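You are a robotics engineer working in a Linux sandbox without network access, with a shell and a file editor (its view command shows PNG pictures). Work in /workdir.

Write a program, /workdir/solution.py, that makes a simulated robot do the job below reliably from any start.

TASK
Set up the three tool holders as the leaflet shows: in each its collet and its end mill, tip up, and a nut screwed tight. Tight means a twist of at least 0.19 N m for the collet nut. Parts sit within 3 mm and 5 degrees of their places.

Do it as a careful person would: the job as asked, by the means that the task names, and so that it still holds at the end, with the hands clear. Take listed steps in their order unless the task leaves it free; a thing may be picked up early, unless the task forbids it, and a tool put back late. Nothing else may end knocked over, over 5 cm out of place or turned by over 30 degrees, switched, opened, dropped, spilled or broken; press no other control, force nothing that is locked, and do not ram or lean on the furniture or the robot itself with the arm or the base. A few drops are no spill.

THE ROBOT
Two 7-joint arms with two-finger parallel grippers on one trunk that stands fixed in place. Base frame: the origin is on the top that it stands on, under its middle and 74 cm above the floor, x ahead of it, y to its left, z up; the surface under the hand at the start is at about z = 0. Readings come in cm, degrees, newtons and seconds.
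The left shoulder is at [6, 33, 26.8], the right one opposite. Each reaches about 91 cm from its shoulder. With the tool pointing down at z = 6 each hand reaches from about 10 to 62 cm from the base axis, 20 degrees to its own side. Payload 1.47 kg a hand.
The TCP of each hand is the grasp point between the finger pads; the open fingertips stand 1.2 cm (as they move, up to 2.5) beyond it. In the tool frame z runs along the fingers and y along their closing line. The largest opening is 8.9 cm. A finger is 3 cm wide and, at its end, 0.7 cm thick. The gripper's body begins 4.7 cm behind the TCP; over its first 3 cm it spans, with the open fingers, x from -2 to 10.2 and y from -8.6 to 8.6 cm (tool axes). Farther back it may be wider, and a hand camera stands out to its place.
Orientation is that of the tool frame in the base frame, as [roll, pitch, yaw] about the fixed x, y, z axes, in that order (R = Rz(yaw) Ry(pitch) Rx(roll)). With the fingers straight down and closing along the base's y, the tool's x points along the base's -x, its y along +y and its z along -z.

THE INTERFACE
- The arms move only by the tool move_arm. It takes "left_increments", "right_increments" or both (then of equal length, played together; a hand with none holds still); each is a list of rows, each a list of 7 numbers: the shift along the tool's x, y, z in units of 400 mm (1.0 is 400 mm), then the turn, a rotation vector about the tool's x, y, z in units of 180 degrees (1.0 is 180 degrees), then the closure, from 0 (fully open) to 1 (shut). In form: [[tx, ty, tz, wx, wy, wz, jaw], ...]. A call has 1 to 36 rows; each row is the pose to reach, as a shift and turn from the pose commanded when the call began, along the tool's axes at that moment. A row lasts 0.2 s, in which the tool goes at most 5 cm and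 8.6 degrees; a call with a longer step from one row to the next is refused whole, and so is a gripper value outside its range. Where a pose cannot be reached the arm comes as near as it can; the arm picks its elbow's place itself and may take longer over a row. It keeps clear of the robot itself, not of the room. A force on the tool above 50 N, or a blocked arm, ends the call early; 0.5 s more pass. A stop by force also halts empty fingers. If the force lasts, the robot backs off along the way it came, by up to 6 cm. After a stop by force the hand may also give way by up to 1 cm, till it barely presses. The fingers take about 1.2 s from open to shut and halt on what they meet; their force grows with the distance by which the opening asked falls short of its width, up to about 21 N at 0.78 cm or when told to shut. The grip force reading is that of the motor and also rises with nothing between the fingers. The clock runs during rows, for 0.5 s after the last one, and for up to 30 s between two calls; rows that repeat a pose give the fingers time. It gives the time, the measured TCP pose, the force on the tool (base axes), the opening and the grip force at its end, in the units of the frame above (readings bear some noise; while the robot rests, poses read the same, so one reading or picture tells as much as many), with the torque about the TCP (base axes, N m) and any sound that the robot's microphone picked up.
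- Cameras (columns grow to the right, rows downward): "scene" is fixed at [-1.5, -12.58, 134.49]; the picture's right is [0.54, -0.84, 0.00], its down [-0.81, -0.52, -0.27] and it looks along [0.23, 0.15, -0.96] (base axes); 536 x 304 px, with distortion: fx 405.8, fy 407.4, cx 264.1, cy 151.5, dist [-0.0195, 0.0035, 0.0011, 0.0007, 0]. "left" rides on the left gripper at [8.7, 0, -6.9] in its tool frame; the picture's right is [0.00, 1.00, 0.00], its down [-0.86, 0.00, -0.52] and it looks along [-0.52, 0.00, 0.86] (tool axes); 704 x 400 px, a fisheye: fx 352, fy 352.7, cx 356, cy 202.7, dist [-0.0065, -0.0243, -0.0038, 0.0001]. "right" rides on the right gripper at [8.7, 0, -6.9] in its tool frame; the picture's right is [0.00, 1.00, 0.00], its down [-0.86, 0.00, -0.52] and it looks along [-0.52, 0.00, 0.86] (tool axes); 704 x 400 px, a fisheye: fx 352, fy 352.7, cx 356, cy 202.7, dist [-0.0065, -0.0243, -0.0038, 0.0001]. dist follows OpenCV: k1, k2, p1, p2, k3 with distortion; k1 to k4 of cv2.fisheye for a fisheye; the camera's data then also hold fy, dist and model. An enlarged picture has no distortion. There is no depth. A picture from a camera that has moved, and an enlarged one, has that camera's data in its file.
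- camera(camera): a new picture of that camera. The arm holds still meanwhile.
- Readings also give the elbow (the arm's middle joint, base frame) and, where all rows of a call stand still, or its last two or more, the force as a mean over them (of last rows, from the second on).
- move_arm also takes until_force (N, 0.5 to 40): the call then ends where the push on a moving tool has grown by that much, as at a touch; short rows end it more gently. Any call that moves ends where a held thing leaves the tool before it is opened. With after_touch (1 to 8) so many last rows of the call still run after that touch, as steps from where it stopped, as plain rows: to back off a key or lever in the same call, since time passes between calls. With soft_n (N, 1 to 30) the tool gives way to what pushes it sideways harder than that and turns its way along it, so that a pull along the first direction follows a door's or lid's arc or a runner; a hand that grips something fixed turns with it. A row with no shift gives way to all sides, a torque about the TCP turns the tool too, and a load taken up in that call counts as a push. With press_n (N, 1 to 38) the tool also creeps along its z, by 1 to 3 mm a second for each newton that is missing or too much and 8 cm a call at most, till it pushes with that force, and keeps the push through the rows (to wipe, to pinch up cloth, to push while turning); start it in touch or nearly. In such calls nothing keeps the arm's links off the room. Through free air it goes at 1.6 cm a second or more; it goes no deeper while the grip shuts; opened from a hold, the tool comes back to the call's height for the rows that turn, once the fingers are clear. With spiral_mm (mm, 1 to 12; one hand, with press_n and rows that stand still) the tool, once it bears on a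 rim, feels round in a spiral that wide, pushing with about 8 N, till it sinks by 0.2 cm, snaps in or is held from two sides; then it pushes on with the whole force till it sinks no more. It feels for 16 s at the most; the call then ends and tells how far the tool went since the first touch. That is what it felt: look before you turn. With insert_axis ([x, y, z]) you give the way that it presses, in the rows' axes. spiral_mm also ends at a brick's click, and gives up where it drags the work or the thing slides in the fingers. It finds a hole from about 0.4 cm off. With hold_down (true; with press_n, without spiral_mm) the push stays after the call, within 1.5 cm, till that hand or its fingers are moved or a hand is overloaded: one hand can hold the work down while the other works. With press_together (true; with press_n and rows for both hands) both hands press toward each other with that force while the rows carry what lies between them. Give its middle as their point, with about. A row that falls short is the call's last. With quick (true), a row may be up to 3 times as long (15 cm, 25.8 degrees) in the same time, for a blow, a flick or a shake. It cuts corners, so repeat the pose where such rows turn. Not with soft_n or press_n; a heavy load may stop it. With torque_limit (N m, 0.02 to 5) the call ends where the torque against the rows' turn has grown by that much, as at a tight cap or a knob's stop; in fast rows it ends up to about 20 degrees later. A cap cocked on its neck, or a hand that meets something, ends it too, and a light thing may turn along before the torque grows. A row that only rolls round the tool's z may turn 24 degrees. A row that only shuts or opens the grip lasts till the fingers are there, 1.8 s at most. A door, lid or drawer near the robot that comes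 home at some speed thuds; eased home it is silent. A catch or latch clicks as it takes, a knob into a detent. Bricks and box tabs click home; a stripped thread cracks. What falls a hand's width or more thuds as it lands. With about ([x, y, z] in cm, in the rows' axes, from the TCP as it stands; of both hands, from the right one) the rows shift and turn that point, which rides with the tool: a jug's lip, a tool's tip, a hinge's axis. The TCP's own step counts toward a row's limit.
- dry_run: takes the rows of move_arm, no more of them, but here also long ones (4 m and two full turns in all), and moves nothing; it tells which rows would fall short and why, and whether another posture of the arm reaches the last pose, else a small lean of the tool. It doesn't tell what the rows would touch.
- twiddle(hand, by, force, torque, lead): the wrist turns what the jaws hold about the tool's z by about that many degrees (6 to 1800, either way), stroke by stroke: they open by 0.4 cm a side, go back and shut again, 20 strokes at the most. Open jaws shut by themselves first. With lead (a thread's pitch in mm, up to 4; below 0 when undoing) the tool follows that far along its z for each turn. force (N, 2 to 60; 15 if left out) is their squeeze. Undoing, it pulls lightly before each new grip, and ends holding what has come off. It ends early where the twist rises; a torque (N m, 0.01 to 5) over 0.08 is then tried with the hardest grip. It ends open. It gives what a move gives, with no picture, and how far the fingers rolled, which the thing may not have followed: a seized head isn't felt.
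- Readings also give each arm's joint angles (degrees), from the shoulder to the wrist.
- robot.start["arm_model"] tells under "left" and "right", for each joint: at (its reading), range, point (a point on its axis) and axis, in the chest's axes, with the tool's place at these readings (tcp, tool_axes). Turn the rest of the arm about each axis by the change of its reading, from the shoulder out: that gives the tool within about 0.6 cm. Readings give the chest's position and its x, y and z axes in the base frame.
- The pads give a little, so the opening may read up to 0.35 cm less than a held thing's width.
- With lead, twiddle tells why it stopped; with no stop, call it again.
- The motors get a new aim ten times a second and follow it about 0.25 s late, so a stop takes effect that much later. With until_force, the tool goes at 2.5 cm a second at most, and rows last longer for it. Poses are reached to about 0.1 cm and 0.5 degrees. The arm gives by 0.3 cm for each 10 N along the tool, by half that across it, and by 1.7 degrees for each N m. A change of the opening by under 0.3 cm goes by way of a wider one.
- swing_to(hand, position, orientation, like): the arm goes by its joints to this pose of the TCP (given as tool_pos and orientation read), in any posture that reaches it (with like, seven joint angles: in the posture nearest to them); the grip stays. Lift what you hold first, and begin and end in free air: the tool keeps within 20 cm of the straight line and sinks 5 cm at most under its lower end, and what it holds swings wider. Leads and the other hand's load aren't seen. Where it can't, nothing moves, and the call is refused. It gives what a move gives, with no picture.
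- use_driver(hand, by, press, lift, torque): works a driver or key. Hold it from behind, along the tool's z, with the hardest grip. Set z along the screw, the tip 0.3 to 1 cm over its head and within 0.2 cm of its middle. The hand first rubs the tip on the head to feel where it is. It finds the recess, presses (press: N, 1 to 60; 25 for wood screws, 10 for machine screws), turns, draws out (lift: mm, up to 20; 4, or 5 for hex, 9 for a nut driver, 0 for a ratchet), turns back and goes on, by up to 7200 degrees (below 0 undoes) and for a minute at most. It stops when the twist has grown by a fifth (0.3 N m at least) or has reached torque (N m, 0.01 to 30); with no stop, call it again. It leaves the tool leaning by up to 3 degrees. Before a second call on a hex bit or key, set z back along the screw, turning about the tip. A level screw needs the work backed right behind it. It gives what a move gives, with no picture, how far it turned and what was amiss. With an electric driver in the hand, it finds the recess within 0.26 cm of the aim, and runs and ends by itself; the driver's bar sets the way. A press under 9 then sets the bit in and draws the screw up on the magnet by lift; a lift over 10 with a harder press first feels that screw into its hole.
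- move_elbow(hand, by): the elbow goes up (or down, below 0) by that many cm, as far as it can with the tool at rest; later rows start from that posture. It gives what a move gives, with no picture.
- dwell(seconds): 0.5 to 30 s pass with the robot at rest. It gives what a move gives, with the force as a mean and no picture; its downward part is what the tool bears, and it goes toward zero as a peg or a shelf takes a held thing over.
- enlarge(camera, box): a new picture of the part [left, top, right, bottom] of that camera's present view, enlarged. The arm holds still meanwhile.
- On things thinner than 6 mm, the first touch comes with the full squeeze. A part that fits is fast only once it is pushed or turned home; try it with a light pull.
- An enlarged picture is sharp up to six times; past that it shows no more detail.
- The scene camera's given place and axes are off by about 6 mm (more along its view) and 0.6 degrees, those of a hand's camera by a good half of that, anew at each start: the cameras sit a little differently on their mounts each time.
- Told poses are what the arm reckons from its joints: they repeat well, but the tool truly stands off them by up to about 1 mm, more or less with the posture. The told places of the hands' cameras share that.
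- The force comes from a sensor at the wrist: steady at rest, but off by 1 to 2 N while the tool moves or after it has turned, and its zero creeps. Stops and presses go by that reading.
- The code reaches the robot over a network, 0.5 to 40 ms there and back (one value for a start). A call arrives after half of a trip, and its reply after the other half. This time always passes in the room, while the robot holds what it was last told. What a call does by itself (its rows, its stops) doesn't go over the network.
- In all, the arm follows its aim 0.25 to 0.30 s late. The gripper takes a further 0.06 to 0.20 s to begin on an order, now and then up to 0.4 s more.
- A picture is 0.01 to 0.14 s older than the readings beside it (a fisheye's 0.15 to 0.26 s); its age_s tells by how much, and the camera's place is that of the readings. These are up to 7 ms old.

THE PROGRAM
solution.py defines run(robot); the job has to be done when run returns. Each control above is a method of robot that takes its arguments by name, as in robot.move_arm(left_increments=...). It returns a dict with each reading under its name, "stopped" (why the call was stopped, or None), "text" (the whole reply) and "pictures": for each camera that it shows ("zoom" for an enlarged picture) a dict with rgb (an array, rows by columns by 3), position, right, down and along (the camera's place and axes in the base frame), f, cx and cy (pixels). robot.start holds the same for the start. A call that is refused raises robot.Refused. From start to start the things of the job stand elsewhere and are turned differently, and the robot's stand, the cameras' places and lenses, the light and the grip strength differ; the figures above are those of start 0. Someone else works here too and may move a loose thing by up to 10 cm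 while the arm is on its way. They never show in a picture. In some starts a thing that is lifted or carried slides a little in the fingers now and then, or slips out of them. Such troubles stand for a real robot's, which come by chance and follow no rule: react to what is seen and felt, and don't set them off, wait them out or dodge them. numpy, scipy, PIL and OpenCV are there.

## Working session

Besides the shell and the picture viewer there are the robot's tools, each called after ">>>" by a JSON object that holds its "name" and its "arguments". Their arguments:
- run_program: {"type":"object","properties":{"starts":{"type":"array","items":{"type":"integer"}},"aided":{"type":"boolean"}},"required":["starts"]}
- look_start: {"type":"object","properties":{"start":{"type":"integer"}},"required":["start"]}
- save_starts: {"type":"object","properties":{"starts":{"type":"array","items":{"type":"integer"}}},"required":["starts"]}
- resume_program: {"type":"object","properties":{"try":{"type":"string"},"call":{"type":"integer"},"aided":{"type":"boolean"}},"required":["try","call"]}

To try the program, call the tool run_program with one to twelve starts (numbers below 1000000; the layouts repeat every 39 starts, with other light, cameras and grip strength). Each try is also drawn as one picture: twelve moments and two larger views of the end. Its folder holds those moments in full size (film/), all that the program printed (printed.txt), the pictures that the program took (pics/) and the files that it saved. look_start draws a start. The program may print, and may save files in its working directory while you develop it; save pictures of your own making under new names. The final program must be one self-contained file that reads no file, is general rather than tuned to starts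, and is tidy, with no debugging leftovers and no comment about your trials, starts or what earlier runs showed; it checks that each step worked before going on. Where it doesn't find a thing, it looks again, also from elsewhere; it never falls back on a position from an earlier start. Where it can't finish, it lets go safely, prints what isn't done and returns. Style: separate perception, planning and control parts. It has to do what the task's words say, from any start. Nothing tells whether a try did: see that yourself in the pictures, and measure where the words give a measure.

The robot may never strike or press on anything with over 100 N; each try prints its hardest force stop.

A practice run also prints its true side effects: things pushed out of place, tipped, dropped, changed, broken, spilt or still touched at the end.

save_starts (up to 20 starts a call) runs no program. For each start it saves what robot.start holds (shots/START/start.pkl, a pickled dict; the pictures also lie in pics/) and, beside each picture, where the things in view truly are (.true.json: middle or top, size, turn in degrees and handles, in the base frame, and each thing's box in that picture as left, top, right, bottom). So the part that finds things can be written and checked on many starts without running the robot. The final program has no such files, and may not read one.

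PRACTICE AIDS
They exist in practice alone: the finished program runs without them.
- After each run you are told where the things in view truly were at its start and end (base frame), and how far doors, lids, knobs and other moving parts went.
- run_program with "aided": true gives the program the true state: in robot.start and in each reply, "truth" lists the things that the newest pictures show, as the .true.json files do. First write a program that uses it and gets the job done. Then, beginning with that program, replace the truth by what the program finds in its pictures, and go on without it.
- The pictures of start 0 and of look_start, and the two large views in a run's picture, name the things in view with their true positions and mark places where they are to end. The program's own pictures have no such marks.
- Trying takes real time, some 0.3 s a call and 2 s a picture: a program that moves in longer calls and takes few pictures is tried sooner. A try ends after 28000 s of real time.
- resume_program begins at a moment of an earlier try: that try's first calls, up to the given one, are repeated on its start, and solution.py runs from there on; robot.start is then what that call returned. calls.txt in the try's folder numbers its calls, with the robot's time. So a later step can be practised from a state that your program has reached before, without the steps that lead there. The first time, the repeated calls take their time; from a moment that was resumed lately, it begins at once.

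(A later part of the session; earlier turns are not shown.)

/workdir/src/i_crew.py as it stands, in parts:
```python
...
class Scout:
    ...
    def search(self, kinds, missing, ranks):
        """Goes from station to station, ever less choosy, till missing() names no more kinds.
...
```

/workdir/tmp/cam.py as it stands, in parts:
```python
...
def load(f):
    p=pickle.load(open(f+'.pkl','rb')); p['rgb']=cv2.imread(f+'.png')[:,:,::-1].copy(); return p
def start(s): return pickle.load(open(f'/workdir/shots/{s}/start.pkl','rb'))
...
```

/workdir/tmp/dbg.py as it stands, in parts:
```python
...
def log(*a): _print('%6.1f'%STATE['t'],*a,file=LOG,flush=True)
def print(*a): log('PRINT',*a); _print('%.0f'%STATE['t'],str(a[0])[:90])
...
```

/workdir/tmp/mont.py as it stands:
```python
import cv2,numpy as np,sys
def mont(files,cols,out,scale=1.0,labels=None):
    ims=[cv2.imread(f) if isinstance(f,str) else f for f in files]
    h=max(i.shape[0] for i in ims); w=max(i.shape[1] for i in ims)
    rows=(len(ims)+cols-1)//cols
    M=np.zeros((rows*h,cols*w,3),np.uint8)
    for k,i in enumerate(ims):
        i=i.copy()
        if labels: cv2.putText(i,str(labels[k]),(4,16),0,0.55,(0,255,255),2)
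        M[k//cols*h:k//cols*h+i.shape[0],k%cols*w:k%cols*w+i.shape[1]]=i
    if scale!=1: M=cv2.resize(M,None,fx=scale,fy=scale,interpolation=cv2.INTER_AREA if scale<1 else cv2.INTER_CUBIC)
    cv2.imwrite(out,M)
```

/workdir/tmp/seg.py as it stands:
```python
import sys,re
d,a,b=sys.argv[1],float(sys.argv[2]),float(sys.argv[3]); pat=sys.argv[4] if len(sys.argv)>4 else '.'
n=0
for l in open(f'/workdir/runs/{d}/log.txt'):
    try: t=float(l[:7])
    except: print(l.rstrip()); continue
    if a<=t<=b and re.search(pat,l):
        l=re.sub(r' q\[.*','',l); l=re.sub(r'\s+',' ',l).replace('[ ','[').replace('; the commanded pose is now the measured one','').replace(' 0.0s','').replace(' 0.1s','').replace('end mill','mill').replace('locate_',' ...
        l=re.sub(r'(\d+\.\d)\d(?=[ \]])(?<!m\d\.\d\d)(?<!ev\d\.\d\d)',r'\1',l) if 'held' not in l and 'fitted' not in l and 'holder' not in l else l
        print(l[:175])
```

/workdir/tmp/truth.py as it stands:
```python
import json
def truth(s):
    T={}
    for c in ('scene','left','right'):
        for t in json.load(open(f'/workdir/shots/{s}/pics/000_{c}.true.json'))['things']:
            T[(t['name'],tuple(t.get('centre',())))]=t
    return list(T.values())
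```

>>> {"name": "run_program", "arguments": {"starts": [27,113,114,115,116,117,118,119,120,121,122,123], "aided": true}}

```text
start 27: the program ran to its end; ended at 1008 s after 426 calls; force stops 0; side effects: none; picture: runs/025_start27/film.png
truly, at the start (base frame, cm): setting block middle [20.1, -5.4, 6.7], turned -91.0 degrees; small collet middle [10.7, 24.4, 2.1], turned 143.0 degrees; small end mill middle [17.6, -26.2, 4.6], turned -89.0 degrees; medium collet middle [40.7, 20.9, 2.1], turned 79.0 degrees; medium end mill middle [24.6, -29.1, 5.0], turned -89.0 degrees; large collet middle [38.2, 2.9, 2.1], turned -21.0 degrees; large end mill middle [31.7, -31.9, 5.4], turned -89.0 degrees; collet nut middle [27.6, 32.3, 1.1], turned 179.0 degrees; collet nut middle [27.2, 20.7, 1.9], turned -118.0 degrees; collet nut middle [34.1, 33.6, 1.1], turned -85.0 degrees; blue t-shirt middle [51.9, -44.3, 4.4], its own corners (two of the hem, then the upper outer ends) [[51.8, -32.0, 0.2], [52.6, -46.2, 0.1], [42.3, -34.1, 0.1], [57.6, -37.1, 0.1]], the middle of its top edge [48.5, -58.0, 0.5], 13% lying open; leaflet middle [54.9, -8.9, 13.3], turned -86.0 degrees; end mill board middle [24.2, -29.1, 1.7], turned -89.0 degrees
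truly, at the end (base frame, cm): setting block middle [20.1, -5.4, 6.7], turned -91.0 degrees; small collet middle [16.6, 3.1, 12.4], turned 124.0 degrees; small end mill middle [16.6, 3.2, 14.1], turned -87.0 degrees; medium collet middle [25.7, -5.5, 12.4], turned 40.0 degrees; medium end mill middle [25.7, -5.5, 14.5], turned -60.0 degrees; large collet middle [16.3, -13.8, 12.4], turned -53.0 degrees; large end mill middle [16.3, -13.8, 14.9], turned -27.0 degrees; collet nut middle [16.3, -13.9, 13.3], turned 113.0 degrees; collet nut middle [25.7, -5.5, 13.3], turned -133.0 degrees; collet nut middle [16.7, 3.1, 13.3], turned 170.0 degrees; end mill board middle [24.2, -29.1, 1.7], turned -89.0 degrees; grey t-shirt middle [51.3, 35.2, 5.4], its own corners (two of the hem, then the upper outer ends) [[48.5, 26.4, 0.2], [50.3, 31.2, 0.1], [57.5, 24.9, 1.7], [55.7, 28.0, 0.5]], the middle of its top edge [51.7, 38.1, 9.8], 10% lying open; blue t-shirt middle [51.9, -44.3, 4.4], its own corners (two of the hem, then the upper outer ends) [[51.8, -32.0, 0.2], [52.6, -46.2, 0.1], [42.3, -34.1, 0.1], [57.6, -37.1, 0.1]], the middle of its top edge [48.5, -58.0, 0.5], 13% lying open; collet board middle [23.5, 20.5, 0.9], turned -90.0 degrees
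143 small collet: it does not get down to the bench: stopped in row 9 (left hand): the force o
566 nut: it has slipped out of the fingers
1008 All three holders are set up and tight.

start 113: the program ran to its end; ended at 848 s after 378 calls; force stops 0; side effects: none; picture: runs/025_start113/film.png
truly, at the start (base frame, cm): setting block middle [26.9, 0.0, 6.7], turned -90.0 degrees; small collet middle [13.5, 19.3, 2.1], turned 87.0 degrees; small end mill middle [22.6, -21.4, 4.6], turned -84.0 degrees; medium collet middle [41.1, 19.7, 2.1], turned 47.0 degrees; medium end mill middle [29.9, -23.6, 5.0], turned -84.0 degrees; large collet middle [12.0, 12.3, 2.1], turned -146.0 degrees; large end mill middle [37.2, -25.8, 5.4], turned -84.0 degrees; collet nut middle [22.0, 39.1, 1.1], turned -70.0 degrees; collet nut middle [34.8, 38.9, 1.1], turned -44.0 degrees; collet nut middle [41.4, 6.0, 1.1], turned 160.0 degrees; end mill board middle [29.5, -23.7, 1.7], turned -84.0 degrees; leaflet middle [61.4, 2.2, 13.3], turned -91.0 degrees; blue t-shirt middle [56.9, -39.3, 4.4], its own corners (two of the hem, then the upper outer ends) [[56.8, -27.0, 0.2], [57.6, -41.2, 0.1], [47.3, -29.1, 0.1], [62.6, -32.1, 0.1]], the middle of its top edge [53.5, -52.9, 0.5], 13% lying open; collet board middle [28.1, 23.8, 0.9], turned -89.0 degrees
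truly, at the end (base frame, cm): setting block middle [26.9, 0.0, 6.7], turned -90.0 degrees; small collet middle [23.3, 8.5, 12.4], turned 124.0 degrees; small end mill middle [23.3, 8.5, 14.1], turned -69.0 degrees; medium collet middle [32.5, 0.0, 12.4], turned 17.0 degrees; medium end mill middle [32.5, 0.0, 14.5], turned -53.0 degrees; large collet middle [23.3, -8.5, 12.4], turned -141.0 degrees; large end mill middle [23.3, -8.5, 14.9], turned -51.0 degrees; collet nut middle [23.3, -8.5, 13.3], turned -99.0 degrees; collet nut middle [32.5, 0.0, 13.3], turned -123.0 degrees; collet nut middle [23.3, 8.5, 13.3], turned 116.0 degrees; collet board middle [28.1, 23.8, 0.9], turned -89.0 degrees; end mill board middle [29.5, -23.7, 1.7], turned -84.0 degrees; grey t-shirt middle [56.4, 40.2, 5.4], its own corners (two of the hem, then the upper outer ends) [[53.5, 31.4, 0.2], [55.3, 36.2, 0.1], [62.5, 29.9, 1.7], [60.7, 33.0, 0.5]], the middle of its top edge [56.9, 43.2, 9.8], 10% lying open; blue t-shirt middle [56.9, -39.3, 4.4], its own corners (two of the hem, then the upper outer ends) [[56.8, -27.0, 0.2], [57.6, -41.2, 0.1], [47.3, -29.1, 0.1], [62.6, -32.1, 0.1]], the middle of its top edge [53.5, -52.9, 0.5], 13% lying open
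848 All three holders are set up and tight.

start 114: the program ran to its end; ended at 855 s after 375 calls; force stops 0; side effects: none; picture: runs/025_start114/film.png
truly, at the start (base frame, cm): setting block middle [26.9, 0.0, 6.7], turned -90.0 degrees; small collet middle [14.0, -6.7, 2.1], turned 27.0 degrees; small end mill middle [21.9, -21.5, 4.6], turned -90.0 degrees; medium collet middle [21.2, 19.2, 2.9], turned 60.0 degrees; medium end mill middle [28.9, -24.5, 5.0], turned -90.0 degrees; large collet middle [22.4, 35.4, 2.1], turned -91.0 degrees; large end mill middle [35.9, -27.5, 5.4], turned -90.0 degrees; collet nut middle [43.3, 18.0, 1.1], turned -111.0 degrees; collet nut middle [12.5, 15.4, 1.1], turned -113.0 degrees; collet nut middle [41.9, 31.4, 1.6], turned 10.0 degrees; leaflet middle [59.4, -2.6, 13.3], turned -89.0 degrees; end mill board middle [28.5, -24.5, 1.7], turned -90.0 degrees; blue t-shirt middle [56.9, -39.3, 4.4], its own corners (two of the hem, then the upper outer ends) [[56.8, -27.0, 0.2], [57.6, -41.2, 0.1], [47.3, -29.1, 0.1], [62.6, -32.1, 0.1]], the middle of its top edge [53.5, -52.9, 0.5], 13% lying open; collet board middle [29.3, 25.4, 0.9], turned -89.0 degrees
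truly, at the end (base frame, cm): setting block middle [27.0, 0.0, 6.7], turned -90.0 degrees; small collet middle [23.3, 8.5, 12.4], turned -75.0 degrees; small end mill middle [23.3, 8.5, 14.1], turned -73.0 degrees; medium collet middle [32.5, 0.0, 12.4], turned 64.0 degrees; medium end mill middle [32.5, 0.0, 14.5], turned -56.0 degrees; large collet middle [23.3, -8.5, 12.4], turned -127.0 degrees; large end mill middle [23.3, -8.5, 14.9], turned -47.0 degrees; collet nut middle [23.3, 8.5, 13.3], turned -146.0 degrees; collet nut middle [23.3, -8.5, 13.3], turned -93.0 degrees; collet nut middle [32.5, 0.0, 13.3], turned -85.0 degrees; collet board middle [29.3, 25.4, 0.9], turned -89.0 degrees; end mill board middle [28.5, -24.5, 1.7], turned -90.0 degrees; grey t-shirt middle [56.3, 40.2, 5.2], its own corners (two of the hem, then the upper outer ends) [[53.5, 31.4, 0.2], [55.3, 36.2, 0.1], [62.5, 29.9, 1.6], [60.7, 33.0, 0.5]], the middle of its top edge [56.7, 43.1, 9.8], 10% lying open; blue t-shirt middle [56.9, -39.3, 4.4], its own corners (two of the hem, then the upper outer ends) [[56.8, -27.0, 0.2], [57.6, -41.2, 0.1], [47.3, -29.1, 0.1], [62.6, -32.1, 0.1]], the middle of its top edge [53.5, -52.9, 0.5], 13% lying open
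855 All three holders are set up and tight.

start 115: the program ran to its end; ended at 1027 s after 499 calls; force stops 0; side effects: none; picture: runs/025_start115/film.png
truly, at the start (base frame, cm): setting block middle [23.6, -0.3, 6.7], turned 172.0 degrees; small collet middle [41.8, 36.4, 2.1], turned 102.0 degrees; small end mill middle [23.3, -21.2, 4.6], turned -99.0 degrees; medium collet middle [29.0, 24.9, 2.9], turned -86.0 degrees; medium end mill middle [29.7, -25.3, 5.0], turned -99.0 degrees; large collet middle [42.2, 25.8, 2.1], turned 126.0 degrees; large end mill middle [36.1, -29.4, 5.4], turned -99.0 degrees; collet nut middle [16.6, 18.9, 1.7], turned 113.0 degrees; collet nut middle [24.7, 39.6, 1.1], turned 28.0 degrees; collet nut middle [28.6, 15.4, 1.7], turned 163.0 degrees; leaflet middle [58.4, 2.9, 13.3], turned -93.0 degrees; end mill board middle [29.3, -25.3, 1.7], turned -99.0 degrees; collet board middle [28.4, 25.0, 0.9], turned -90.0 degrees; blue t-shirt middle [56.9, -39.3, 4.4], its own corners (two of the hem, then the upper outer ends) [[56.8, -27.0, 0.2], [57.6, -41.2, 0.1], [47.3, -29.1, 0.1], [62.6, -32.1, 0.1]], the middle of its top edge [53.5, -52.9, 0.5], 13% lying open
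truly, at the end (base frame, cm): setting block middle [23.6, -0.3, 6.7], turned 172.0 degrees; small collet middle [32.5, 2.1, 12.4], turned -24.0 degrees; small end mill middle [32.5, 2.1, 14.1], turned -87.0 degrees; medium collet middle [22.8, -5.8, 12.4], turned -55.0 degrees; medium end mill middle [22.8, -5.8, 14.5], turned -55.0 degrees; large collet middle [15.7, 4.5, 12.4], turned 65.0 degrees; large end mill middle [15.7, 4.5, 14.9], turned -23.0 degrees; collet nut middle [15.7, 4.6, 13.3], turned 82.0 degrees; collet nut middle [32.5, 2.1, 13.3], turned -32.0 degrees; collet nut middle [22.8, -5.8, 13.3], turned 9.0 degrees; end mill board middle [29.3, -25.3, 1.7], turned -99.0 degrees; collet board middle [28.4, 25.0, 0.9], turned -90.0 degrees; grey t-shirt middle [56.4, 40.2, 5.4], its own corners (two of the hem, then the upper outer ends) [[53.5, 31.4, 0.2], [55.3, 36.2, 0.1], [62.5, 29.9, 1.6], [60.7, 33.0, 0.5]], the middle of its top edge [56.9, 43.2, 9.8], 10% lying open; blue t-shirt middle [56.9, -39.3, 4.4], its own corners (two of the hem, then the upper outer ends) [[56.8, -27.0, 0.2], [57.6, -41.2, 0.1], [47.3, -29.1, 0.1], [62.6, -32.1, 0.1]], the middle of its top edge [53.5, -52.9, 0.5], 13% lying open
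112 small collet: it is not seen where it was
150 small collet: it has slipped out of the fingers
220 medium collet: it has slipped out of the fingers
776 nut: it has slipped out of the fingers
808 nut: it has slipped out of the fingers
829 nut: it has slipped out of the fingers
845 nut: the right hand does not get there: it found no way there; nothing moved
1027 All three holders are set up and tight.

start 116: the program ran to its end; ended at 1031 s after 432 calls; force stops 0; side effects: none; picture: runs/025_start116/film.png
truly, at the start (base frame, cm): setting block middle [26.9, -10.0, 6.7], turned -90.0 degrees; small collet middle [13.9, 12.2, 1.5], turned -91.0 degrees; small end mill middle [21.7, -31.2, 4.6], turned -94.0 degrees; medium collet middle [31.3, 5.3, 2.3], turned -142.0 degrees; medium end mill middle [28.5, -34.6, 5.0], turned -94.0 degrees; large collet middle [14.0, -12.3, 2.1], turned 13.0 degrees; large end mill middle [35.3, -38.1, 5.4], turned -94.0 degrees; collet nut middle [12.1, 4.0, 1.1], turned -53.0 degrees; collet nut middle [16.4, 26.5, 1.1], turned -82.0 degrees; collet nut middle [42.8, -10.0, 1.1], turned 24.0 degrees; leaflet middle [60.1, -8.5, 13.3], turned -86.0 degrees; blue t-shirt middle [56.9, -49.3, 4.4], its own corners (two of the hem, then the upper outer ends) [[56.8, -37.0, 0.2], [57.6, -51.2, 0.1], [47.3, -39.2, 0.1], [62.6, -42.2, 0.1]], the middle of its top edge [53.5, -63.0, 0.5], 13% lying open; end mill board middle [28.1, -34.6, 1.7], turned -94.0 degrees; collet board middle [28.5, 15.5, 0.9], turned -90.0 degrees
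truly, at the end (base frame, cm): setting block middle [27.0, -10.0, 6.7], turned -90.0 degrees; small collet middle [23.3, -1.5, 12.4], turned -30.0 degrees; medium collet middle [32.5, -10.0, 12.4], turned 102.0 degrees; medium end mill middle [32.5, -10.0, 14.5], turned -47.0 degrees; large collet middle [23.3, -18.5, 12.4], turned 52.0 degrees; large end mill middle [23.3, -18.5, 14.9], turned -42.0 degrees; collet nut middle [32.5, -10.0, 13.3], turned 79.0 degrees; collet nut middle [23.3, -18.5, 13.3], turned -36.0 degrees; collet nut middle [23.3, -1.5, 13.3], turned 88.0 degrees; end mill board middle [28.1, -34.6, 1.7], turned -94.0 degrees; blue t-shirt middle [56.9, -49.3, 4.4], its own corners (two of the hem, then the upper outer ends) [[56.8, -37.0, 0.2], [57.6, -51.2, 0.1], [47.3, -39.2, 0.1], [62.6, -42.2, 0.1]], the middle of its top edge [53.5, -63.0, 0.5], 13% lying open; grey t-shirt middle [56.4, 30.2, 5.4], its own corners (two of the hem, then the upper outer ends) [[53.5, 21.4, 0.2], [55.3, 26.2, 0.1], [62.5, 19.9, 1.6], [60.7, 22.9, 0.5]], the middle of its top edge [56.9, 33.1, 9.8], 10% lying open; collet board middle [28.5, 15.5, 0.9], turned -90.0 degrees
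778 nut: it is not screwed home
1031 All three holders are set up and tight.

start 117: the program ran to its end; ended at 865 s after 382 calls; force stops 0; side effects: none; picture: runs/025_start117/film.png
truly, at the start (base frame, cm): setting block middle [32.1, 5.5, 6.7], turned 18.0 degrees; small collet middle [48.0, 22.3, 2.1], turned 167.0 degrees; small end mill middle [26.9, -16.5, 4.6], turned -90.0 degrees; medium collet middle [34.4, 42.8, 2.1], turned -142.0 degrees; medium end mill middle [33.9, -19.5, 5.0], turned -90.0 degrees; large collet middle [18.7, 38.4, 2.1], turned -27.0 degrees; large end mill middle [40.9, -22.5, 5.4], turned -90.0 degrees; collet nut middle [46.0, 41.8, 1.1], turned -174.0 degrees; collet nut middle [19.4, 26.5, 1.1], turned 114.0 degrees; collet nut middle [41.8, 29.6, 2.0], turned -177.0 degrees; end mill board middle [33.5, -19.5, 1.7], turned -90.0 degrees; leaflet middle [65.0, 11.8, 13.3], turned -87.0 degrees; collet board middle [33.5, 30.5, 0.9], turned -90.0 degrees; blue t-shirt middle [61.9, -34.3, 4.4], its own corners (two of the hem, then the upper outer ends) [[61.8, -22.0, 0.2], [62.6, -36.2, 0.1], [52.3, -24.2, 0.1], [67.6, -27.2, 0.1]], the middle of its top edge [58.5, -48.0, 0.5], 13% lying open
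truly, at the end (base frame, cm): setting block middle [32.1, 5.5, 6.7], turned 18.0 degrees; small collet middle [25.1, -0.5, 12.4], turned 152.0 degrees; small end mill middle [25.1, -0.5, 14.1], turned -73.0 degrees; medium collet middle [30.4, 10.8, 12.4], turned -176.0 degrees; medium end mill middle [30.4, 10.8, 14.5], turned -52.0 degrees; large collet middle [41.3, 4.7, 12.4], turned -24.0 degrees; large end mill middle [41.3, 4.7, 14.9], turned -57.0 degrees; collet nut middle [25.1, -0.5, 13.3], turned 84.0 degrees; collet nut middle [41.3, 4.6, 13.3], turned 156.0 degrees; collet nut middle [30.4, 10.8, 13.3], turned 67.0 degrees; collet board middle [33.5, 30.5, 0.9], turned -90.0 degrees; end mill board middle [33.5, -19.5, 1.7], turned -90.0 degrees; grey t-shirt middle [61.3, 45.2, 5.3], its own corners (two of the hem, then the upper outer ends) [[58.5, 36.4, 0.2], [60.3, 41.2, 0.1], [67.5, 34.9, 1.6], [65.7, 37.9, 0.5]], the middle of its top edge [61.6, 48.0, 9.7], 10% lying open; blue t-shirt middle [61.9, -34.3, 4.4], its own corners (two of the hem, then the upper outer ends) [[61.8, -22.0, 0.2], [62.6, -36.2, 0.1], [52.3, -24.2, 0.1], [67.6, -27.2, 0.1]], the middle of its top edge [58.5, -48.0, 0.5], 13% lying open
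112 small collet: it is not seen where it was
865 All three holders are set up and tight.

start 118: the program ran to its end; ended at 858 s after 380 calls; force stops 0; side effects: none; picture: runs/025_start118/film.png
truly, at the start (base frame, cm): setting block middle [24.9, 7.7, 6.7], turned 0.0 degrees; small collet middle [34.3, 40.5, 2.1], turned -23.0 degrees; small end mill middle [29.9, -16.5, 4.6], turned -89.0 degrees; medium collet middle [49.5, 3.3, 2.1], turned -62.0 degrees; medium end mill middle [37.0, -19.3, 5.0], turned -89.0 degrees; large collet middle [28.4, 23.6, 2.9], turned 156.0 degrees; large end mill middle [44.0, -22.2, 5.4], turned -89.0 degrees; collet nut middle [24.9, 44.3, 1.1], turned -101.0 degrees; collet nut middle [20.7, 23.0, 1.6], turned 158.0 degrees; collet nut middle [45.3, 33.0, 1.8], turned -5.0 degrees; end mill board middle [36.6, -19.3, 1.7], turned -89.0 degrees; leaflet middle [64.3, 11.5, 13.3], turned -95.0 degrees; collet board middle [33.5, 30.5, 0.9], turned -90.0 degrees; blue t-shirt middle [61.9, -34.3, 4.4], its own corners (two of the hem, then the upper outer ends) [[61.8, -22.0, 0.2], [62.6, -36.2, 0.1], [52.3, -24.2, 0.1], [67.6, -27.2, 0.1]], the middle of its top edge [58.5, -48.0, 0.5], 13% lying open
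truly, at the end (base frame, cm): setting block middle [24.9, 7.7, 6.7], turned 0.0 degrees; small collet middle [16.4, 4.1, 12.4], turned -142.0 degrees; small end mill middle [16.4, 4.1, 14.1], turned -56.0 degrees; medium collet middle [25.0, 13.3, 12.4], turned -53.0 degrees; medium end mill middle [25.0, 13.3, 14.5], turned -46.0 degrees; large collet middle [33.4, 4.0, 12.4], turned 151.0 degrees; large end mill middle [33.4, 4.0, 14.9], turned -55.0 degrees; collet nut middle [25.0, 13.3, 13.3], turned 173.0 degrees; collet nut middle [33.4, 4.0, 13.3], turned 142.0 degrees; collet nut middle [16.4, 4.2, 13.3], turned -64.0 degrees; collet board middle [33.5, 30.5, 0.9], turned -90.0 degrees; end mill board middle [36.6, -19.3, 1.7], turned -89.0 degrees; grey t-shirt middle [61.4, 45.2, 5.4], its own corners (two of the hem, then the upper outer ends) [[58.5, 36.4, 0.2], [60.3, 41.2, 0.1], [67.6, 34.9, 1.7], [65.7, 37.9, 0.5]], the middle of its top edge [61.9, 48.1, 9.8], 10% lying open; blue t-shirt middle [61.9, -34.3, 4.4], its own corners (two of the hem, then the upper outer ends) [[61.8, -22.0, 0.2], [62.6, -36.2, 0.1], [52.3, -24.2, 0.1], [67.6, -27.2, 0.1]], the middle of its top edge [58.5, -48.0, 0.5], 13% lying open
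698 nut: the large holder is not where it was
858 All three holders are set up and tight.

start 119: the program ran to its end; ended at 833 s after 372 calls; force stops 0; side effects: none; picture: runs/025_start119/film.png
truly, at the start (base frame, cm): setting block middle [29.8, 0.7, 6.7], turned 79.0 degrees; small collet middle [49.6, -1.4, 2.1], turned -93.0 degrees; small end mill middle [26.0, -21.4, 4.6], turned -87.0 degrees; medium collet middle [19.2, 22.2, 2.1], turned 3.0 degrees; medium end mill middle [33.1, -24.0, 5.0], turned -87.0 degrees; large collet middle [46.4, 19.4, 2.1], turned 17.0 degrees; large end mill middle [40.3, -26.6, 5.4], turned -87.0 degrees; collet nut middle [20.3, 29.5, 1.5], turned 16.0 degrees; collet nut middle [34.0, 21.1, 1.9], turned 54.0 degrees; collet nut middle [46.3, 28.8, 1.6], turned 135.0 degrees; leaflet middle [65.4, 5.1, 13.3], turned -87.0 degrees; end mill board middle [32.7, -24.0, 1.7], turned -87.0 degrees; collet board middle [33.5, 25.5, 0.9], turned -90.0 degrees; grey t-shirt middle [61.4, 40.2, 5.4], its own corners (two of the hem, then the upper outer ends) [[58.5, 31.4, 0.2], [60.3, 36.2, 0.1], [67.5, 29.9, 1.7], [65.7, 33.0, 0.5]], the middle of its top edge [61.9, 43.2, 9.8], 10% lying open
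truly, at the end (base frame, cm): setting block middle [29.8, 0.7, 6.7], turned 79.0 degrees; small collet middle [31.8, -8.3, 12.4], turned -88.0 degrees; medium collet middle [24.3, 1.8, 12.4], turned -3.0 degrees; medium end mill middle [24.4, 1.8, 14.5], turned -42.0 degrees; large collet middle [35.0, 8.4, 12.4], turned -1.0 degrees; large end mill middle [35.0, 8.4, 14.9], turned -39.0 degrees; collet nut middle [35.0, 8.4, 13.3], turned 16.0 degrees; collet nut middle [31.7, -8.3, 13.3], turned 36.0 degrees; collet nut middle [24.3, 1.8, 13.3], turned 89.0 degrees; collet board middle [33.5, 25.5, 0.9], turned -90.0 degrees; end mill board middle [32.7, -24.0, 1.7], turned -87.0 degrees; grey t-shirt middle [61.4, 40.2, 5.4], its own corners (two of the hem, then the upper outer ends) [[58.5, 31.4, 0.2], [60.3, 36.2, 0.1], [67.5, 29.9, 1.7], [65.7, 33.0, 0.5]], the middle of its top edge [61.9, 43.2, 9.8], 10% lying open; blue t-shirt middle [61.9, -39.3, 4.4], its own corners (two of the hem, then the upper outer ends) [[61.8, -27.0, 0.2], [62.6, -41.2, 0.1], [52.3, -29.1, 0.1], [67.6, -32.1, 0.1]], the middle of its top edge [58.5, -52.9, 0.5], 13% lying open
833 All three holders are set up and tight.

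start 120: the program ran to its end; ended at 842 s after 384 calls; force stops 0; side effects: none; picture: runs/025_start120/film.png
truly, at the start (base frame, cm): setting block middle [27.4, 5.1, 6.7], turned -166.0 degrees; small collet middle [28.7, 41.0, 2.1], turned 39.0 degrees; small end mill middle [26.4, -16.5, 4.6], turned -86.0 degrees; medium collet middle [46.3, 42.9, 2.1], turned -74.0 degrees; medium end mill middle [33.6, -18.9, 5.0], turned -86.0 degrees; large collet middle [48.9, 11.7, 2.1], turned 34.0 degrees; large end mill middle [40.8, -21.4, 5.4], turned -86.0 degrees; collet nut middle [30.0, 31.4, 2.0], turned 76.0 degrees; collet nut middle [18.9, 26.6, 1.1], turned 66.0 degrees; collet nut middle [38.2, 30.4, 1.9], turned 57.0 degrees; end mill board middle [33.2, -19.0, 1.7], turned -86.0 degrees; leaflet middle [64.7, 11.8, 13.3], turned -95.0 degrees; collet board middle [33.5, 30.5, 0.9], turned -90.0 degrees; blue t-shirt middle [61.9, -34.3, 4.4], its own corners (two of the hem, then the upper outer ends) [[61.8, -22.0, 0.2], [62.6, -36.2, 0.1], [52.3, -24.2, 0.1], [67.6, -27.2, 0.1]], the middle of its top edge [58.5, -48.0, 0.5], 13% lying open
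truly, at the end (base frame, cm): setting block middle [27.4, 5.1, 6.7], turned -166.0 degrees; medium end mill middle [28.7, -0.2, 14.5], turned -56.0 degrees; large collet middle [18.3, 6.6, 12.4], turned 13.0 degrees; large end mill middle [18.3, 6.6, 14.9], turned -30.0 degrees; collet nut middle [28.7, -0.3, 13.3], turned 19.0 degrees; collet nut middle [18.3, 6.6, 13.3], turned 32.0 degrees; collet board middle [33.5, 30.5, 0.9], turned -90.0 degrees; end mill board middle [33.2, -19.0, 1.7], turned -86.0 degrees; grey t-shirt middle [61.4, 45.2, 5.4], its own corners (two of the hem, then the upper outer ends) [[58.5, 36.4, 0.2], [60.3, 41.2, 0.1], [67.5, 34.9, 1.6], [65.7, 37.9, 0.5]], the middle of its top edge [61.9, 48.1, 9.8], 10% lying open; blue t-shirt middle [61.9, -34.3, 4.4], its own corners (two of the hem, then the upper outer ends) [[61.8, -22.0, 0.2], [62.6, -36.2, 0.1], [52.3, -24.2, 0.1], [67.6, -27.2, 0.1]], the middle of its top edge [58.5, -48.0, 0.5], 13% lying open
140 medium collet: it is not seen where it was
842 All three holders are set up and tight.

start 121: the program ran to its end; ended at 899 s after 395 calls; force stops 0; side effects: none; picture: runs/025_start121/film.png
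truly, at the start (base frame, cm): setting block middle [27.4, -6.2, 6.7], turned -5.0 degrees; small collet middle [45.3, -3.2, 2.1], turned 160.0 degrees; small end mill middle [28.8, -26.4, 4.6], turned -91.0 degrees; medium collet middle [49.6, -10.1, 2.1], turned -177.0 degrees; medium end mill middle [35.8, -29.5, 5.0], turned -91.0 degrees; large collet middle [17.5, 10.9, 2.1], turned 89.0 degrees; large end mill middle [42.7, -32.5, 5.4], turned -91.0 degrees; collet nut middle [22.7, 31.1, 1.5], turned 142.0 degrees; collet nut middle [34.3, 32.0, 1.1], turned -165.0 degrees; collet nut middle [46.0, 18.1, 1.6], turned 39.0 degrees; leaflet middle [63.4, -3.2, 13.3], turned -89.0 degrees; end mill board middle [35.4, -29.4, 1.7], turned -91.0 degrees; collet board middle [33.5, 20.5, 0.9], turned -90.0 degrees; grey t-shirt middle [61.4, 35.2, 5.4], its own corners (two of the hem, then the upper outer ends) [[58.5, 26.4, 0.2], [60.3, 31.2, 0.1], [67.5, 24.9, 1.7], [65.7, 28.0, 0.5]], the middle of its top edge [61.9, 38.2, 9.8], 10% lying open; blue t-shirt middle [61.9, -44.3, 4.4], its own corners (two of the hem, then the upper outer ends) [[61.8, -32.0, 0.2], [62.6, -46.2, 0.1], [52.3, -34.1, 0.1], [67.6, -37.1, 0.1]], the middle of its top edge [58.5, -57.9, 0.5], 13% lying open
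truly, at the end (base frame, cm): setting block middle [27.4, -6.2, 6.7], turned -5.0 degrees; small collet middle [18.6, -9.1, 12.4], turned -139.0 degrees; medium collet middle [27.9, -0.7, 12.4], turned -164.0 degrees; medium end mill middle [27.8, -0.7, 14.5], turned -38.0 degrees; large collet middle [35.6, -10.6, 12.4], turned 96.0 degrees; large end mill middle [35.6, -10.6, 14.9], turned -47.0 degrees; collet nut middle [35.6, -10.6, 13.3], turned -155.0 degrees; collet nut middle [27.9, -0.7, 13.3], turned -143.0 degrees; collet nut middle [18.6, -9.1, 13.3], turned -37.0 degrees; end mill board middle [35.4, -29.4, 1.7], turned -91.0 degrees; collet board middle [33.5, 20.5, 0.9], turned -90.0 degrees; grey t-shirt middle [61.4, 35.2, 5.4], its own corners (two of the hem, then the upper outer ends) [[58.5, 26.4, 0.2], [60.3, 31.2, 0.1], [67.5, 24.9, 1.7], [65.7, 28.0, 0.5]], the middle of its top edge [61.9, 38.2, 9.8], 10% lying open; blue t-shirt middle [61.9, -44.3, 4.4], its own corners (two of the hem, then the upper outer ends) [[61.8, -32.0, 0.2], [62.6, -46.2, 0.1], [52.3, -34.1, 0.1], [67.6, -37.1, 0.1]], the middle of its top edge [58.5, -57.9, 0.5], 13% lying open
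129 small collet: it is not seen where it was
899 All three holders are set up and tight.

start 122: the program ran to its end; ended at 921 s after 440 calls; force stops 0; side effects: none; picture: runs/025_start122/film.png
truly, at the start (base frame, cm): setting block middle [20.9, 5.2, 6.7], turned 73.0 degrees; small collet middle [43.9, 28.2, 2.9], turned 113.0 degrees; small end mill middle [26.9, -16.5, 4.6], turned -90.0 degrees; medium collet middle [31.6, 42.1, 2.1], turned -131.0 degrees; medium end mill middle [33.9, -19.5, 5.0], turned -90.0 degrees; large collet middle [42.4, 22.4, 2.9], turned 165.0 degrees; large end mill middle [40.9, -22.5, 5.4], turned -90.0 degrees; collet nut middle [44.9, 14.3, 1.1], turned -44.0 degrees; collet nut middle [43.8, 4.4, 1.1], turned 173.0 degrees; collet nut middle [44.1, 41.8, 1.1], turned 17.0 degrees; leaflet middle [66.4, 2.8, 13.3], turned -89.0 degrees; end mill board middle [33.5, -19.5, 1.7], turned -90.0 degrees; collet board middle [33.5, 30.5, 0.9], turned -90.0 degrees; blue t-shirt middle [61.9, -34.3, 4.4], its own corners (two of the hem, then the upper outer ends) [[61.8, -22.0, 0.2], [62.6, -36.2, 0.1], [52.3, -24.1, 0.1], [67.6, -27.1, 0.1]], the middle of its top edge [58.5, -47.9, 0.5], 13% lying open; grey t-shirt middle [61.4, 45.2, 5.4], its own corners (two of the hem, then the upper outer ends) [[58.5, 36.4, 0.2], [60.3, 41.2, 0.1], [67.5, 34.9, 1.7], [65.7, 38.0, 0.5]], the middle of its top edge [61.9, 48.2, 9.8], 10% lying open
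truly, at the end (base frame, cm): setting block middle [20.9, 5.2, 6.7], turned 73.0 degrees; small collet middle [22.0, -4.0, 12.4], turned 5.0 degrees; small end mill middle [22.0, -4.0, 14.1], turned -74.0 degrees; medium collet middle [15.6, 6.8, 12.4], turned 74.0 degrees; medium end mill middle [15.6, 6.8, 14.5], turned -34.0 degrees; large collet middle [26.9, 12.3, 12.4], turned -159.0 degrees; large end mill middle [26.9, 12.3, 14.9], turned -33.0 degrees; collet nut middle [15.6, 6.8, 13.3], turned -89.0 degrees; collet nut middle [22.0, -4.0, 13.3], turned 148.0 degrees; collet nut middle [26.9, 12.3, 13.3], turned 104.0 degrees; collet board middle [33.5, 30.5, 0.9], turned -90.0 degrees; end mill board middle [33.5, -19.5, 1.7], turned -90.0 degrees; grey t-shirt middle [61.3, 45.2, 5.4], its own corners (two of the hem, then the upper outer ends) [[58.5, 36.4, 0.2], [60.3, 41.2, 0.1], [67.5, 34.9, 1.6], [65.7, 38.0, 0.5]], the middle of its top edge [61.8, 48.2, 9.8], 10% lying open; blue t-shirt middle [61.9, -34.3, 4.4], its own corners (two of the hem, then the upper outer ends) [[61.8, -22.0, 0.2], [62.6, -36.2, 0.1], [52.3, -24.1, 0.1], [67.6, -27.1, 0.1]], the middle of its top edge [58.5, -47.9, 0.5], 13% lying open
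316 nut: it has slipped out of the fingers
518 nut: it has slipped out of the fingers
719 nut: it has slipped out of the fingers
732 nut: it is not seen where it was
921 All three holders are set up and tight.

start 123: the program ran to its end; ended at 869 s after 395 calls; force stops 0; side effects: none; picture: runs/025_start123/film.png
truly, at the start (base frame, cm): setting block middle [30.2, 5.6, 6.7], turned 16.0 degrees; small collet middle [30.6, 42.6, 2.1], turned -33.0 degrees; small end mill middle [26.9, -16.5, 4.6], turned -90.0 degrees; medium collet middle [48.7, 26.8, 2.1], turned -101.0 degrees; medium end mill middle [33.9, -19.5, 5.0], turned -90.0 degrees; large collet middle [49.0, 19.1, 2.1], turned 103.0 degrees; large end mill middle [40.9, -22.5, 5.4], turned -90.0 degrees; collet nut middle [31.6, 24.2, 2.0], turned -2.0 degrees; collet nut middle [22.4, 42.8, 1.1], turned -167.0 degrees; collet nut middle [20.7, 32.7, 1.6], turned 167.0 degrees; end mill board middle [33.5, -19.5, 1.7], turned -90.0 degrees; leaflet middle [63.9, 5.0, 13.3], turned -90.0 degrees; collet board middle [33.5, 30.5, 0.9], turned -90.0 degrees
truly, at the end (base frame, cm): setting block middle [30.2, 5.6, 6.7], turned 16.0 degrees; small end mill middle [22.9, -0.2, 14.1], turned -84.0 degrees; medium end mill middle [28.7, 10.9, 14.5], turned -43.0 degrees; large collet middle [39.3, 4.4, 12.4], turned 113.0 degrees; large end mill middle [39.3, 4.4, 14.9], turned -54.0 degrees; collet nut middle [23.0, -0.2, 13.3], turned -117.0 degrees; collet nut middle [28.7, 10.9, 13.3], turned 65.0 degrees; collet nut middle [39.3, 4.4, 13.3], turned -170.0 degrees; collet board middle [33.5, 30.5, 0.9], turned -90.0 degrees; end mill board middle [33.5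, -19.5, 1.7], turned -90.0 degrees; grey t-shirt middle [61.4, 45.2, 5.4], its own corners (two of the hem, then the upper outer ends) [[58.5, 36.4, 0.2], [60.3, 41.2, 0.1], [67.6, 34.9, 1.7], [65.7, 37.9, 0.5]], the middle of its top edge [61.9, 48.1, 9.8], 10% lying open; blue t-shirt middle [61.9, -34.3, 4.4], its own corners (two of the hem, then the upper outer ends) [[61.8, -22.0, 0.2], [62.6, -36.2, 0.1], [52.3, -24.2, 0.1], [67.6, -27.2, 0.1]], the middle of its top edge [58.5, -48.0, 0.5], 13% lying open
667 nut: it has slipped out of the fingers
869 All three holders are set up and tight.
```

```bash
cd /workdir; python tmp/seg.py 025_start27 110 175 'plan|TRUTH|PRINT|held|move_arm|let_go|set_down' | cut -c1-200; echo; python tmp/seg.py 025_start115 829 870 'plan|TRUTH|PRINT|swing|let_go|set_down|recog'| cut -c1-200; echo; python tmp/seg.py 025_start116 715 830 'fitted|holder|PRINT|twiddle|let_go|move_arm|tighten' | cut -c1-220; echo; python tmp/seg.py 025_start118 670 720 | cut -c1-200; echo; python tmp/seg.py 025_start122 240 345 'plan|TRUTH|PRINT|fit ' | cut -c1-200
```

```text
 130.0 set_down left w2.9 
 133.6 held v039 [0.5 0.01 4.19] ax[-0.49 -0. -0.87] m0.68 change [-0.06 0.01 -0.04] | true small collet d=[0.03 -0.01 0.01] t0 
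 139.7 held v040 [0.49 0.02 4.19] ax[-0.49 -0. -0.87] m0.72 change [-0. 0. -0.] | true small collet d=[0.01 -0.09 0.04] t0 
 143.1 move_arm left [26.56, 45.09, 5.1] F [-0.1, 0.0, -1.9] w 2.9 stopped in row 9 (left hand): the force on the tool changed by as much as was asked; the commanded pose now 
 143.1 PRINT small collet: it does not get down to the bench: stopped in row 9 (left hand): the force on the tool changed by as much as was asked; the commanded pose now lies 
 149.1 set_down left w2.9 
 154.4 held v041 0.4s [0.96 0.05 5.19] ax[-0.49 -0.01 -0.87] m0.74 change [0.47 0.03 1. ] | true small collet d=[0.04 -0.05 0.04] t0 
 160.4 held v042 [0.96 0.05 5.2 ] ax[-0.49 -0.01 -0.87] m0.73 change [-0. 0. 0.01] | true small collet d=[-0.04 -0.11 -0.01] t0 
 164.4 move_arm left [35.64, 46.63, 5.0] F [0.1, 0.2, 0.2] w 2.9 stopped in row 12 (left hand): the force on the tool changed by as much as was asked; the commanded pose now l
 164.4 let_go foot [34.0 46.0 -0. ] F[0.1 0.2 0.2] 
 165.6 TRUTH small collet now [34. 46.1 2.1] t 0 before [array([10.7, 24.4, 2.1])] 
 167.4 let_go foot [34.0 46.0 12.6] F[-0.2 0.1 -0.1] 
 169.3 plan v043 0.2s left small collet [34.0 46.0 2.0] t0.3 m0.42 | true small collet d=[0.0 -0.0 -0.0] t0 gt0 fr2.2 o4.6 c0.1+1.0+1.0 

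 829.3 PRINT nut: it has slipped out of the fingers 
 829.3 let_go foot [18.2 19.9 3.8] F[0. 0.2 0. ] 
 834.1 recognise v147 0.4s nut [18.3 19.8 2.1 ] t0.2 m0.84 | true collet nut d=[0.0 0.0 0.2 ] t0 ev1.23 spot[17.7 19.2 2. ] x1 
 834.1 plan v147 2.4s right nut [18.3 19.8 2.1 ] t0.2 m0.84 | true collet nut d=[0.0 0.0 0.2 ] t0 gt-10 fr0.4 o6.6 c1.5+1.6+0.8 
 845.1 PRINT nut: the right hand does not get there: it found no way there; nothing moved 
 845.1 let_go foot [33.4 13.6 29.0] F[-0.1 -0.1 0. ] 
 847.0 plan v148 2.4s left nut [18.3 19.8 2.1 ] t0.2 m0.84 | true collet nut d=[0.0 0.0 0.2 ] t0 gt10 fr0.4 o6.6 c1.5+2.0+0.8 

 734.7 twiddle left [32.5, -9.97, 15.3] F [-0.4, 0.1, -0.1] w 7.4 None ['fingers rolled: 360.0', 'strokes: 4'] 
 775.7 twiddle left [32.51, -9.9, 15.3] F [0.8, 4.6, 2.5] w 5.0 the arm has no room for the strokes ['fingers rolled: 203.0', 'strokes: 7'] 
 777.9 move_arm left [32.51, -9.9, 15.3] F [0.9, 4.7, 2.3] w 7.4 None ['left hand out of reach, approached as far as the arm can: row 1 (row 1: joint 7 at its end (1 is at the
 777.9 PRINT nut: it is not screwed home 
 788.4 holder v122 [32.51 -10.04 7.4 ] moved [-0. 0.01 -0. ] m0.85 
 788.4 fitted v122 0.2s nut [-0. -0. 4.84] t0.5 m0.88 | true collet nut d=[0.02 -0.05 0.07] t0 
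 810.8 twiddle left [32.5, -9.97, 15.1] F [0.3, 1.6, 0.9] w 7.4 the twist at the wrist rose to the torque asked for ['fingers rolled: 138.0', 'strokes: 3'] 
 815.7 holder v123 [32.51 -10.07 7.42] moved [-0. -0.03 0.02] m0.86 
 815.7 fitted v123 0.2s nut [-0. 0. 4.76] t0.4 m0.86 | true collet nut d=[0.02 -0.07 0.01] t0 

 679.0 insert left w4.9 
 682.7 held v108 0.4s [1.78 0.01 2.61] ax[-0.71 0.01 -0.71] m0.61 change [-0.08 0.01 0.04] | true collet nut d=[0.08 0.02 0. ] t1 
 682.7 holder v109 [33.52 4.02 7.39] moved [0.14 -0.06 -0.01] m0.82 
 686.2 held v110 [1.79 0. 2.6 ] ax[-0.71 0.01 -0.7 ] m0.65 change [0.01 -0. -0.01] | true collet nut d=[0.02 0.01 0.02] t1 
 686.2 holder v111 [33.54 4.05 7.42] moved [0.02 0.03 0.02] m0.81 
 691.0 held v112 0.4s [1.81 -0.01 2.6 ] ax[-0.71 0.01 -0.7 ] m0.57 change [0.01 -0.01 -0.01] | true collet nut d=[0.06 0.01 0.01] t0 
 691.0 holder v113 [33.51 4.04 7.38] moved [-0.03 -0. -0.02] m0.82 
 694.6 move_arm left [33.92, 4.24, 15.8] F [0.0, 0.6, 0.3] w 4.9 stopped in row 7 (left hand): the force on the tool changed by as much as was asked; the commanded pose now li
 694.6 let_go foot [33.3 4.0 12.7] F[0. 0.6 0.3] 
 697.9 holder v114 [33.51 4.03 7.4 ] moved [-0. -0.01 -0. ] m0.39 
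 697.9 PRINT nut: the large holder is not where it was 
 697.9 put_back left w6.5 
 697.9 let_go foot [33.5 4.0 19.3] F[0.1 0.2 -0.1] 
 699.7 review left [34. 4. 24.] v115 
 700.8 inspect nut 
 706.8 holder v116 [33.44 4.04 7.37] moved [-0.07 0. -0.03] m0.60 
 706.8 fitted v116 0.3s nut [-0. -0. 5.39] t0.5 m0.84 | true collet nut d=[0.03 0.04 -0. ] t0 
 706.8 tighten large 
 712.5 holder v117 [33.44 4.05 7.37] moved [0. 0. -0.03] m0.86 
 712.5 fitted v117 0.3s nut [-0. -0. 5.39] t0.6 m0.84 | true collet nut d=[0.05 0.04 -0.01] t0 

 259.2 fit large mill large 
 259.2 plan v072 0.3s right large mill [40.9 -22.3 5.4 ] t0.0 m0.68 | true large mill d=[0.0 0.1 -0. ] t0 gt0 fr4.7 o3.2 c0.0+0.7+0.7 
 293.1 fit nut small 
 293.1 plan v080 0.3s left nut [43.7 4.6 1.1] t0.0 m0.82 | true collet nut d=[-0.0 0.2 0.0] t0 gt0 fr0.8 o6.6 c0.5+0.7+0.7 
 316.2 PRINT nut: it has slipped out of the fingers 
 319.1 plan v085 0.3s left nut [43.8 4.4 1.1] t0.0 m0.88 | true collet nut d=[0.0 0.0 0.0] t0 gt0 fr0.8 o6.6 c0.5+0.7+0.7 
```

```bash
cd /workdir; python - <<'EOF'
exec(open('/workdir/tmp/lib.py').read())
import re
st=start(0); print(st['arm_model']['left']['range'])
rows=[]
for d in sorted(glob.glob('/workdir/runs/02[45]_*')):
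    L=open(d+'/log.txt').read().split('\n'); last=None
    for l in L:
        m=re.search(r'locate_fitted v(\d+)',l)
        if m: last=m[1]
        if 'twiddle' in l and last:
            q=pickle.load(open(f'{d}/v{last}.pkl','rb'))['q']; m=re.search(r"rolled: (\S+)', 'strokes: (\d+)",l)
            rows.append((round(np.degrees(q[6])),l.split()[2],m[1],m[2],'room' in l)); last=None
print(sorted(rows))
EOF
grep -n "twiddle" runs/025_start116/log.txt | cut -c1-200 | sed -n 4,12p
```

```text
[[-175.0, 175.0], [-116.0, 118.0], [-175.0, 175.0], [-3.0, 181.0], [-175.0, 175.0], [-95.0, 178.0], [-175.0, 175.0]]
[(-8, 'left', '360.0', '4', False), (-8, 'left', '360.0', '4', False), (-7, 'left', '360.0', '4', False), (-7, 'left', '360.0', '4', False), (-6, 'left', '360.0', '3', False), (-6, 'left', '360.0', '3', False), (-6, 'left', '360.0', '4', False), (-6, 'left', '360.0', '4', False), (-5, 'left', '360.0', '3', False), (-5, 'left', '360.0', '3', False), (-5, 'left', '360.0', '4', False), (-5, 'left', '360.0', '4', False), (-5, 'right', '360.0', '3', False), (-4, 'left', '360.0', '3', False), (-4, 'left', '360.0', '4', False), (-4, 'left', '360.0', '4', False), (-4, 'left', '360.0', '4', False), (-4, 'left', '360.0', '4', False), (-4, 'left', '360.0', '4', False), (-4, 'left', '360.0', '4', False), (-4, 'left', '360.0', '4', False), (-4, 'left', '360.0', '4', False), (-3, 'left', '360.0', '3', False), (-3, 'left', '360.0', '4', False), (-3, 'left', '360.0', '4', False), (-3, 'left', '360.0', '4', False), (-2, 'left', '360.0', '3', False), (-2, 'left', '360.0', '3', False), (-2, 'left', '360.0', '4', False), (-2, 'left', '360.0', '4', False), (-2, 'left', '360.0', '4', False), (-2, 'left', '360.0', '4', False), (-2, 'left', '360.0', '4', False), (-1, 'left', '360.0', '3', False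), (-1, 'left', '360.0', '3', False), (-1, 'left', '360.0', '3', False), (-1, 'left', '360.0', '4', False), (0, 'left', '360.0', '3', False), (0, 'left', '360.0', '3', False), (0, 'left', '360.0', '4', False), (0, 'left', '360.0', '4', False), (0, 'left', '360.0', '4', False), (0, 'left', '360.0', '4', False), (0, 'left', '360.0', '4', False), (0, 'left', '360.0', '4', False), (1, 'left', '360.0', '3', False), (1, 'left', '360.0', '4', False), (1, 'left', '360.0', '4', False), (1, 'left', '360.0', '4', False), (1, 'left', '360.0', '4', False), (1, 'left', '360.0', '5', False), (1, 'right', '360.0', '3', False), (2, 'left', '360.0', '3', False), (2, 'left', '360.0', '4', False), (2, 'left', '360.0', '4', False), (2, 'left', '360.0', '4', False), (2, 'left', '360.0', '4', False), (3, 'left', '360.0', '3', False), (3, 'left', '360.0', '3', False), (3, 'left', '360.0', '4', False), (3, 'left', '360.0', '4', False), (3, 'left', '360.0', '4', False), (4, 'left', '360.0', '3', False), (4, 'left', '360.0', '3', False), (4, 'left', '360.0', '4', False), (5, 'left', '360.0', '3', False), (5, 'left', '360.0', '3', False), (5, 'left', '360.0', '4', False), (5, 'left', '360.0', '4', False), (6, 'left', '360.0', '3', False), (8, 'left', '360.0', '6', False), (29, 'left', '138.0', '3', False)]
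166: 553.1     twiddle right [23.25, -1.55, 15.17] F [0.0, 0.1, -0.2] w 7.47 None ['fingers rolled: 360.0', 'strokes: 3']
167: 577.2     twiddle right [23.3, -1.46, 15.24] F [0.0, 0.6, -0.2] w 7.36 the twist at the wrist rose to the torque asked for ['fingers rolled: 1.0', 'strokes: 2']
193: 670.1     twiddle left [32.55, -10.02, 15.56] F [-0.1, 0.2, 0.3] w 7.44 None ['fingers rolled: 360.0', 'strokes: 4']
194: 702.4     twiddle left [32.54, -9.99, 15.56] F [-0.1, -0.2, -0.1] w 7.44 None ['fingers rolled: 360.0', 'strokes: 4']
195: 734.7     twiddle left [32.5, -9.97, 15.35] F [-0.4, 0.1, -0.1] w 7.44 None ['fingers rolled: 360.0', 'strokes: 4']
196: 775.7     twiddle left [32.51, -9.9, 15.32] F [0.8, 4.6, 2.5] w 5.0 the arm has no room for the strokes ['fingers rolled: 203.0', 'strokes: 7']
201: 810.8     twiddle left [32.5, -9.97, 15.14] F [0.3, 1.6, 0.9] w 7.44 the twist at the wrist rose to the torque asked for ['fingers rolled: 138.0', 'strokes: 3']
224: 905.6     twiddle left [23.34, -18.51, 15.62] F [0.1, 0.0, 0.3] w 7.44 None ['fingers rolled: 360.0', 'strokes: 4']
225: 944.3     twiddle left [23.31, -18.45, 15.48] F [0.2, 0.2, -0.2] w 7.44 None ['fingers rolled: 360.0', 'strokes: 4']
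```

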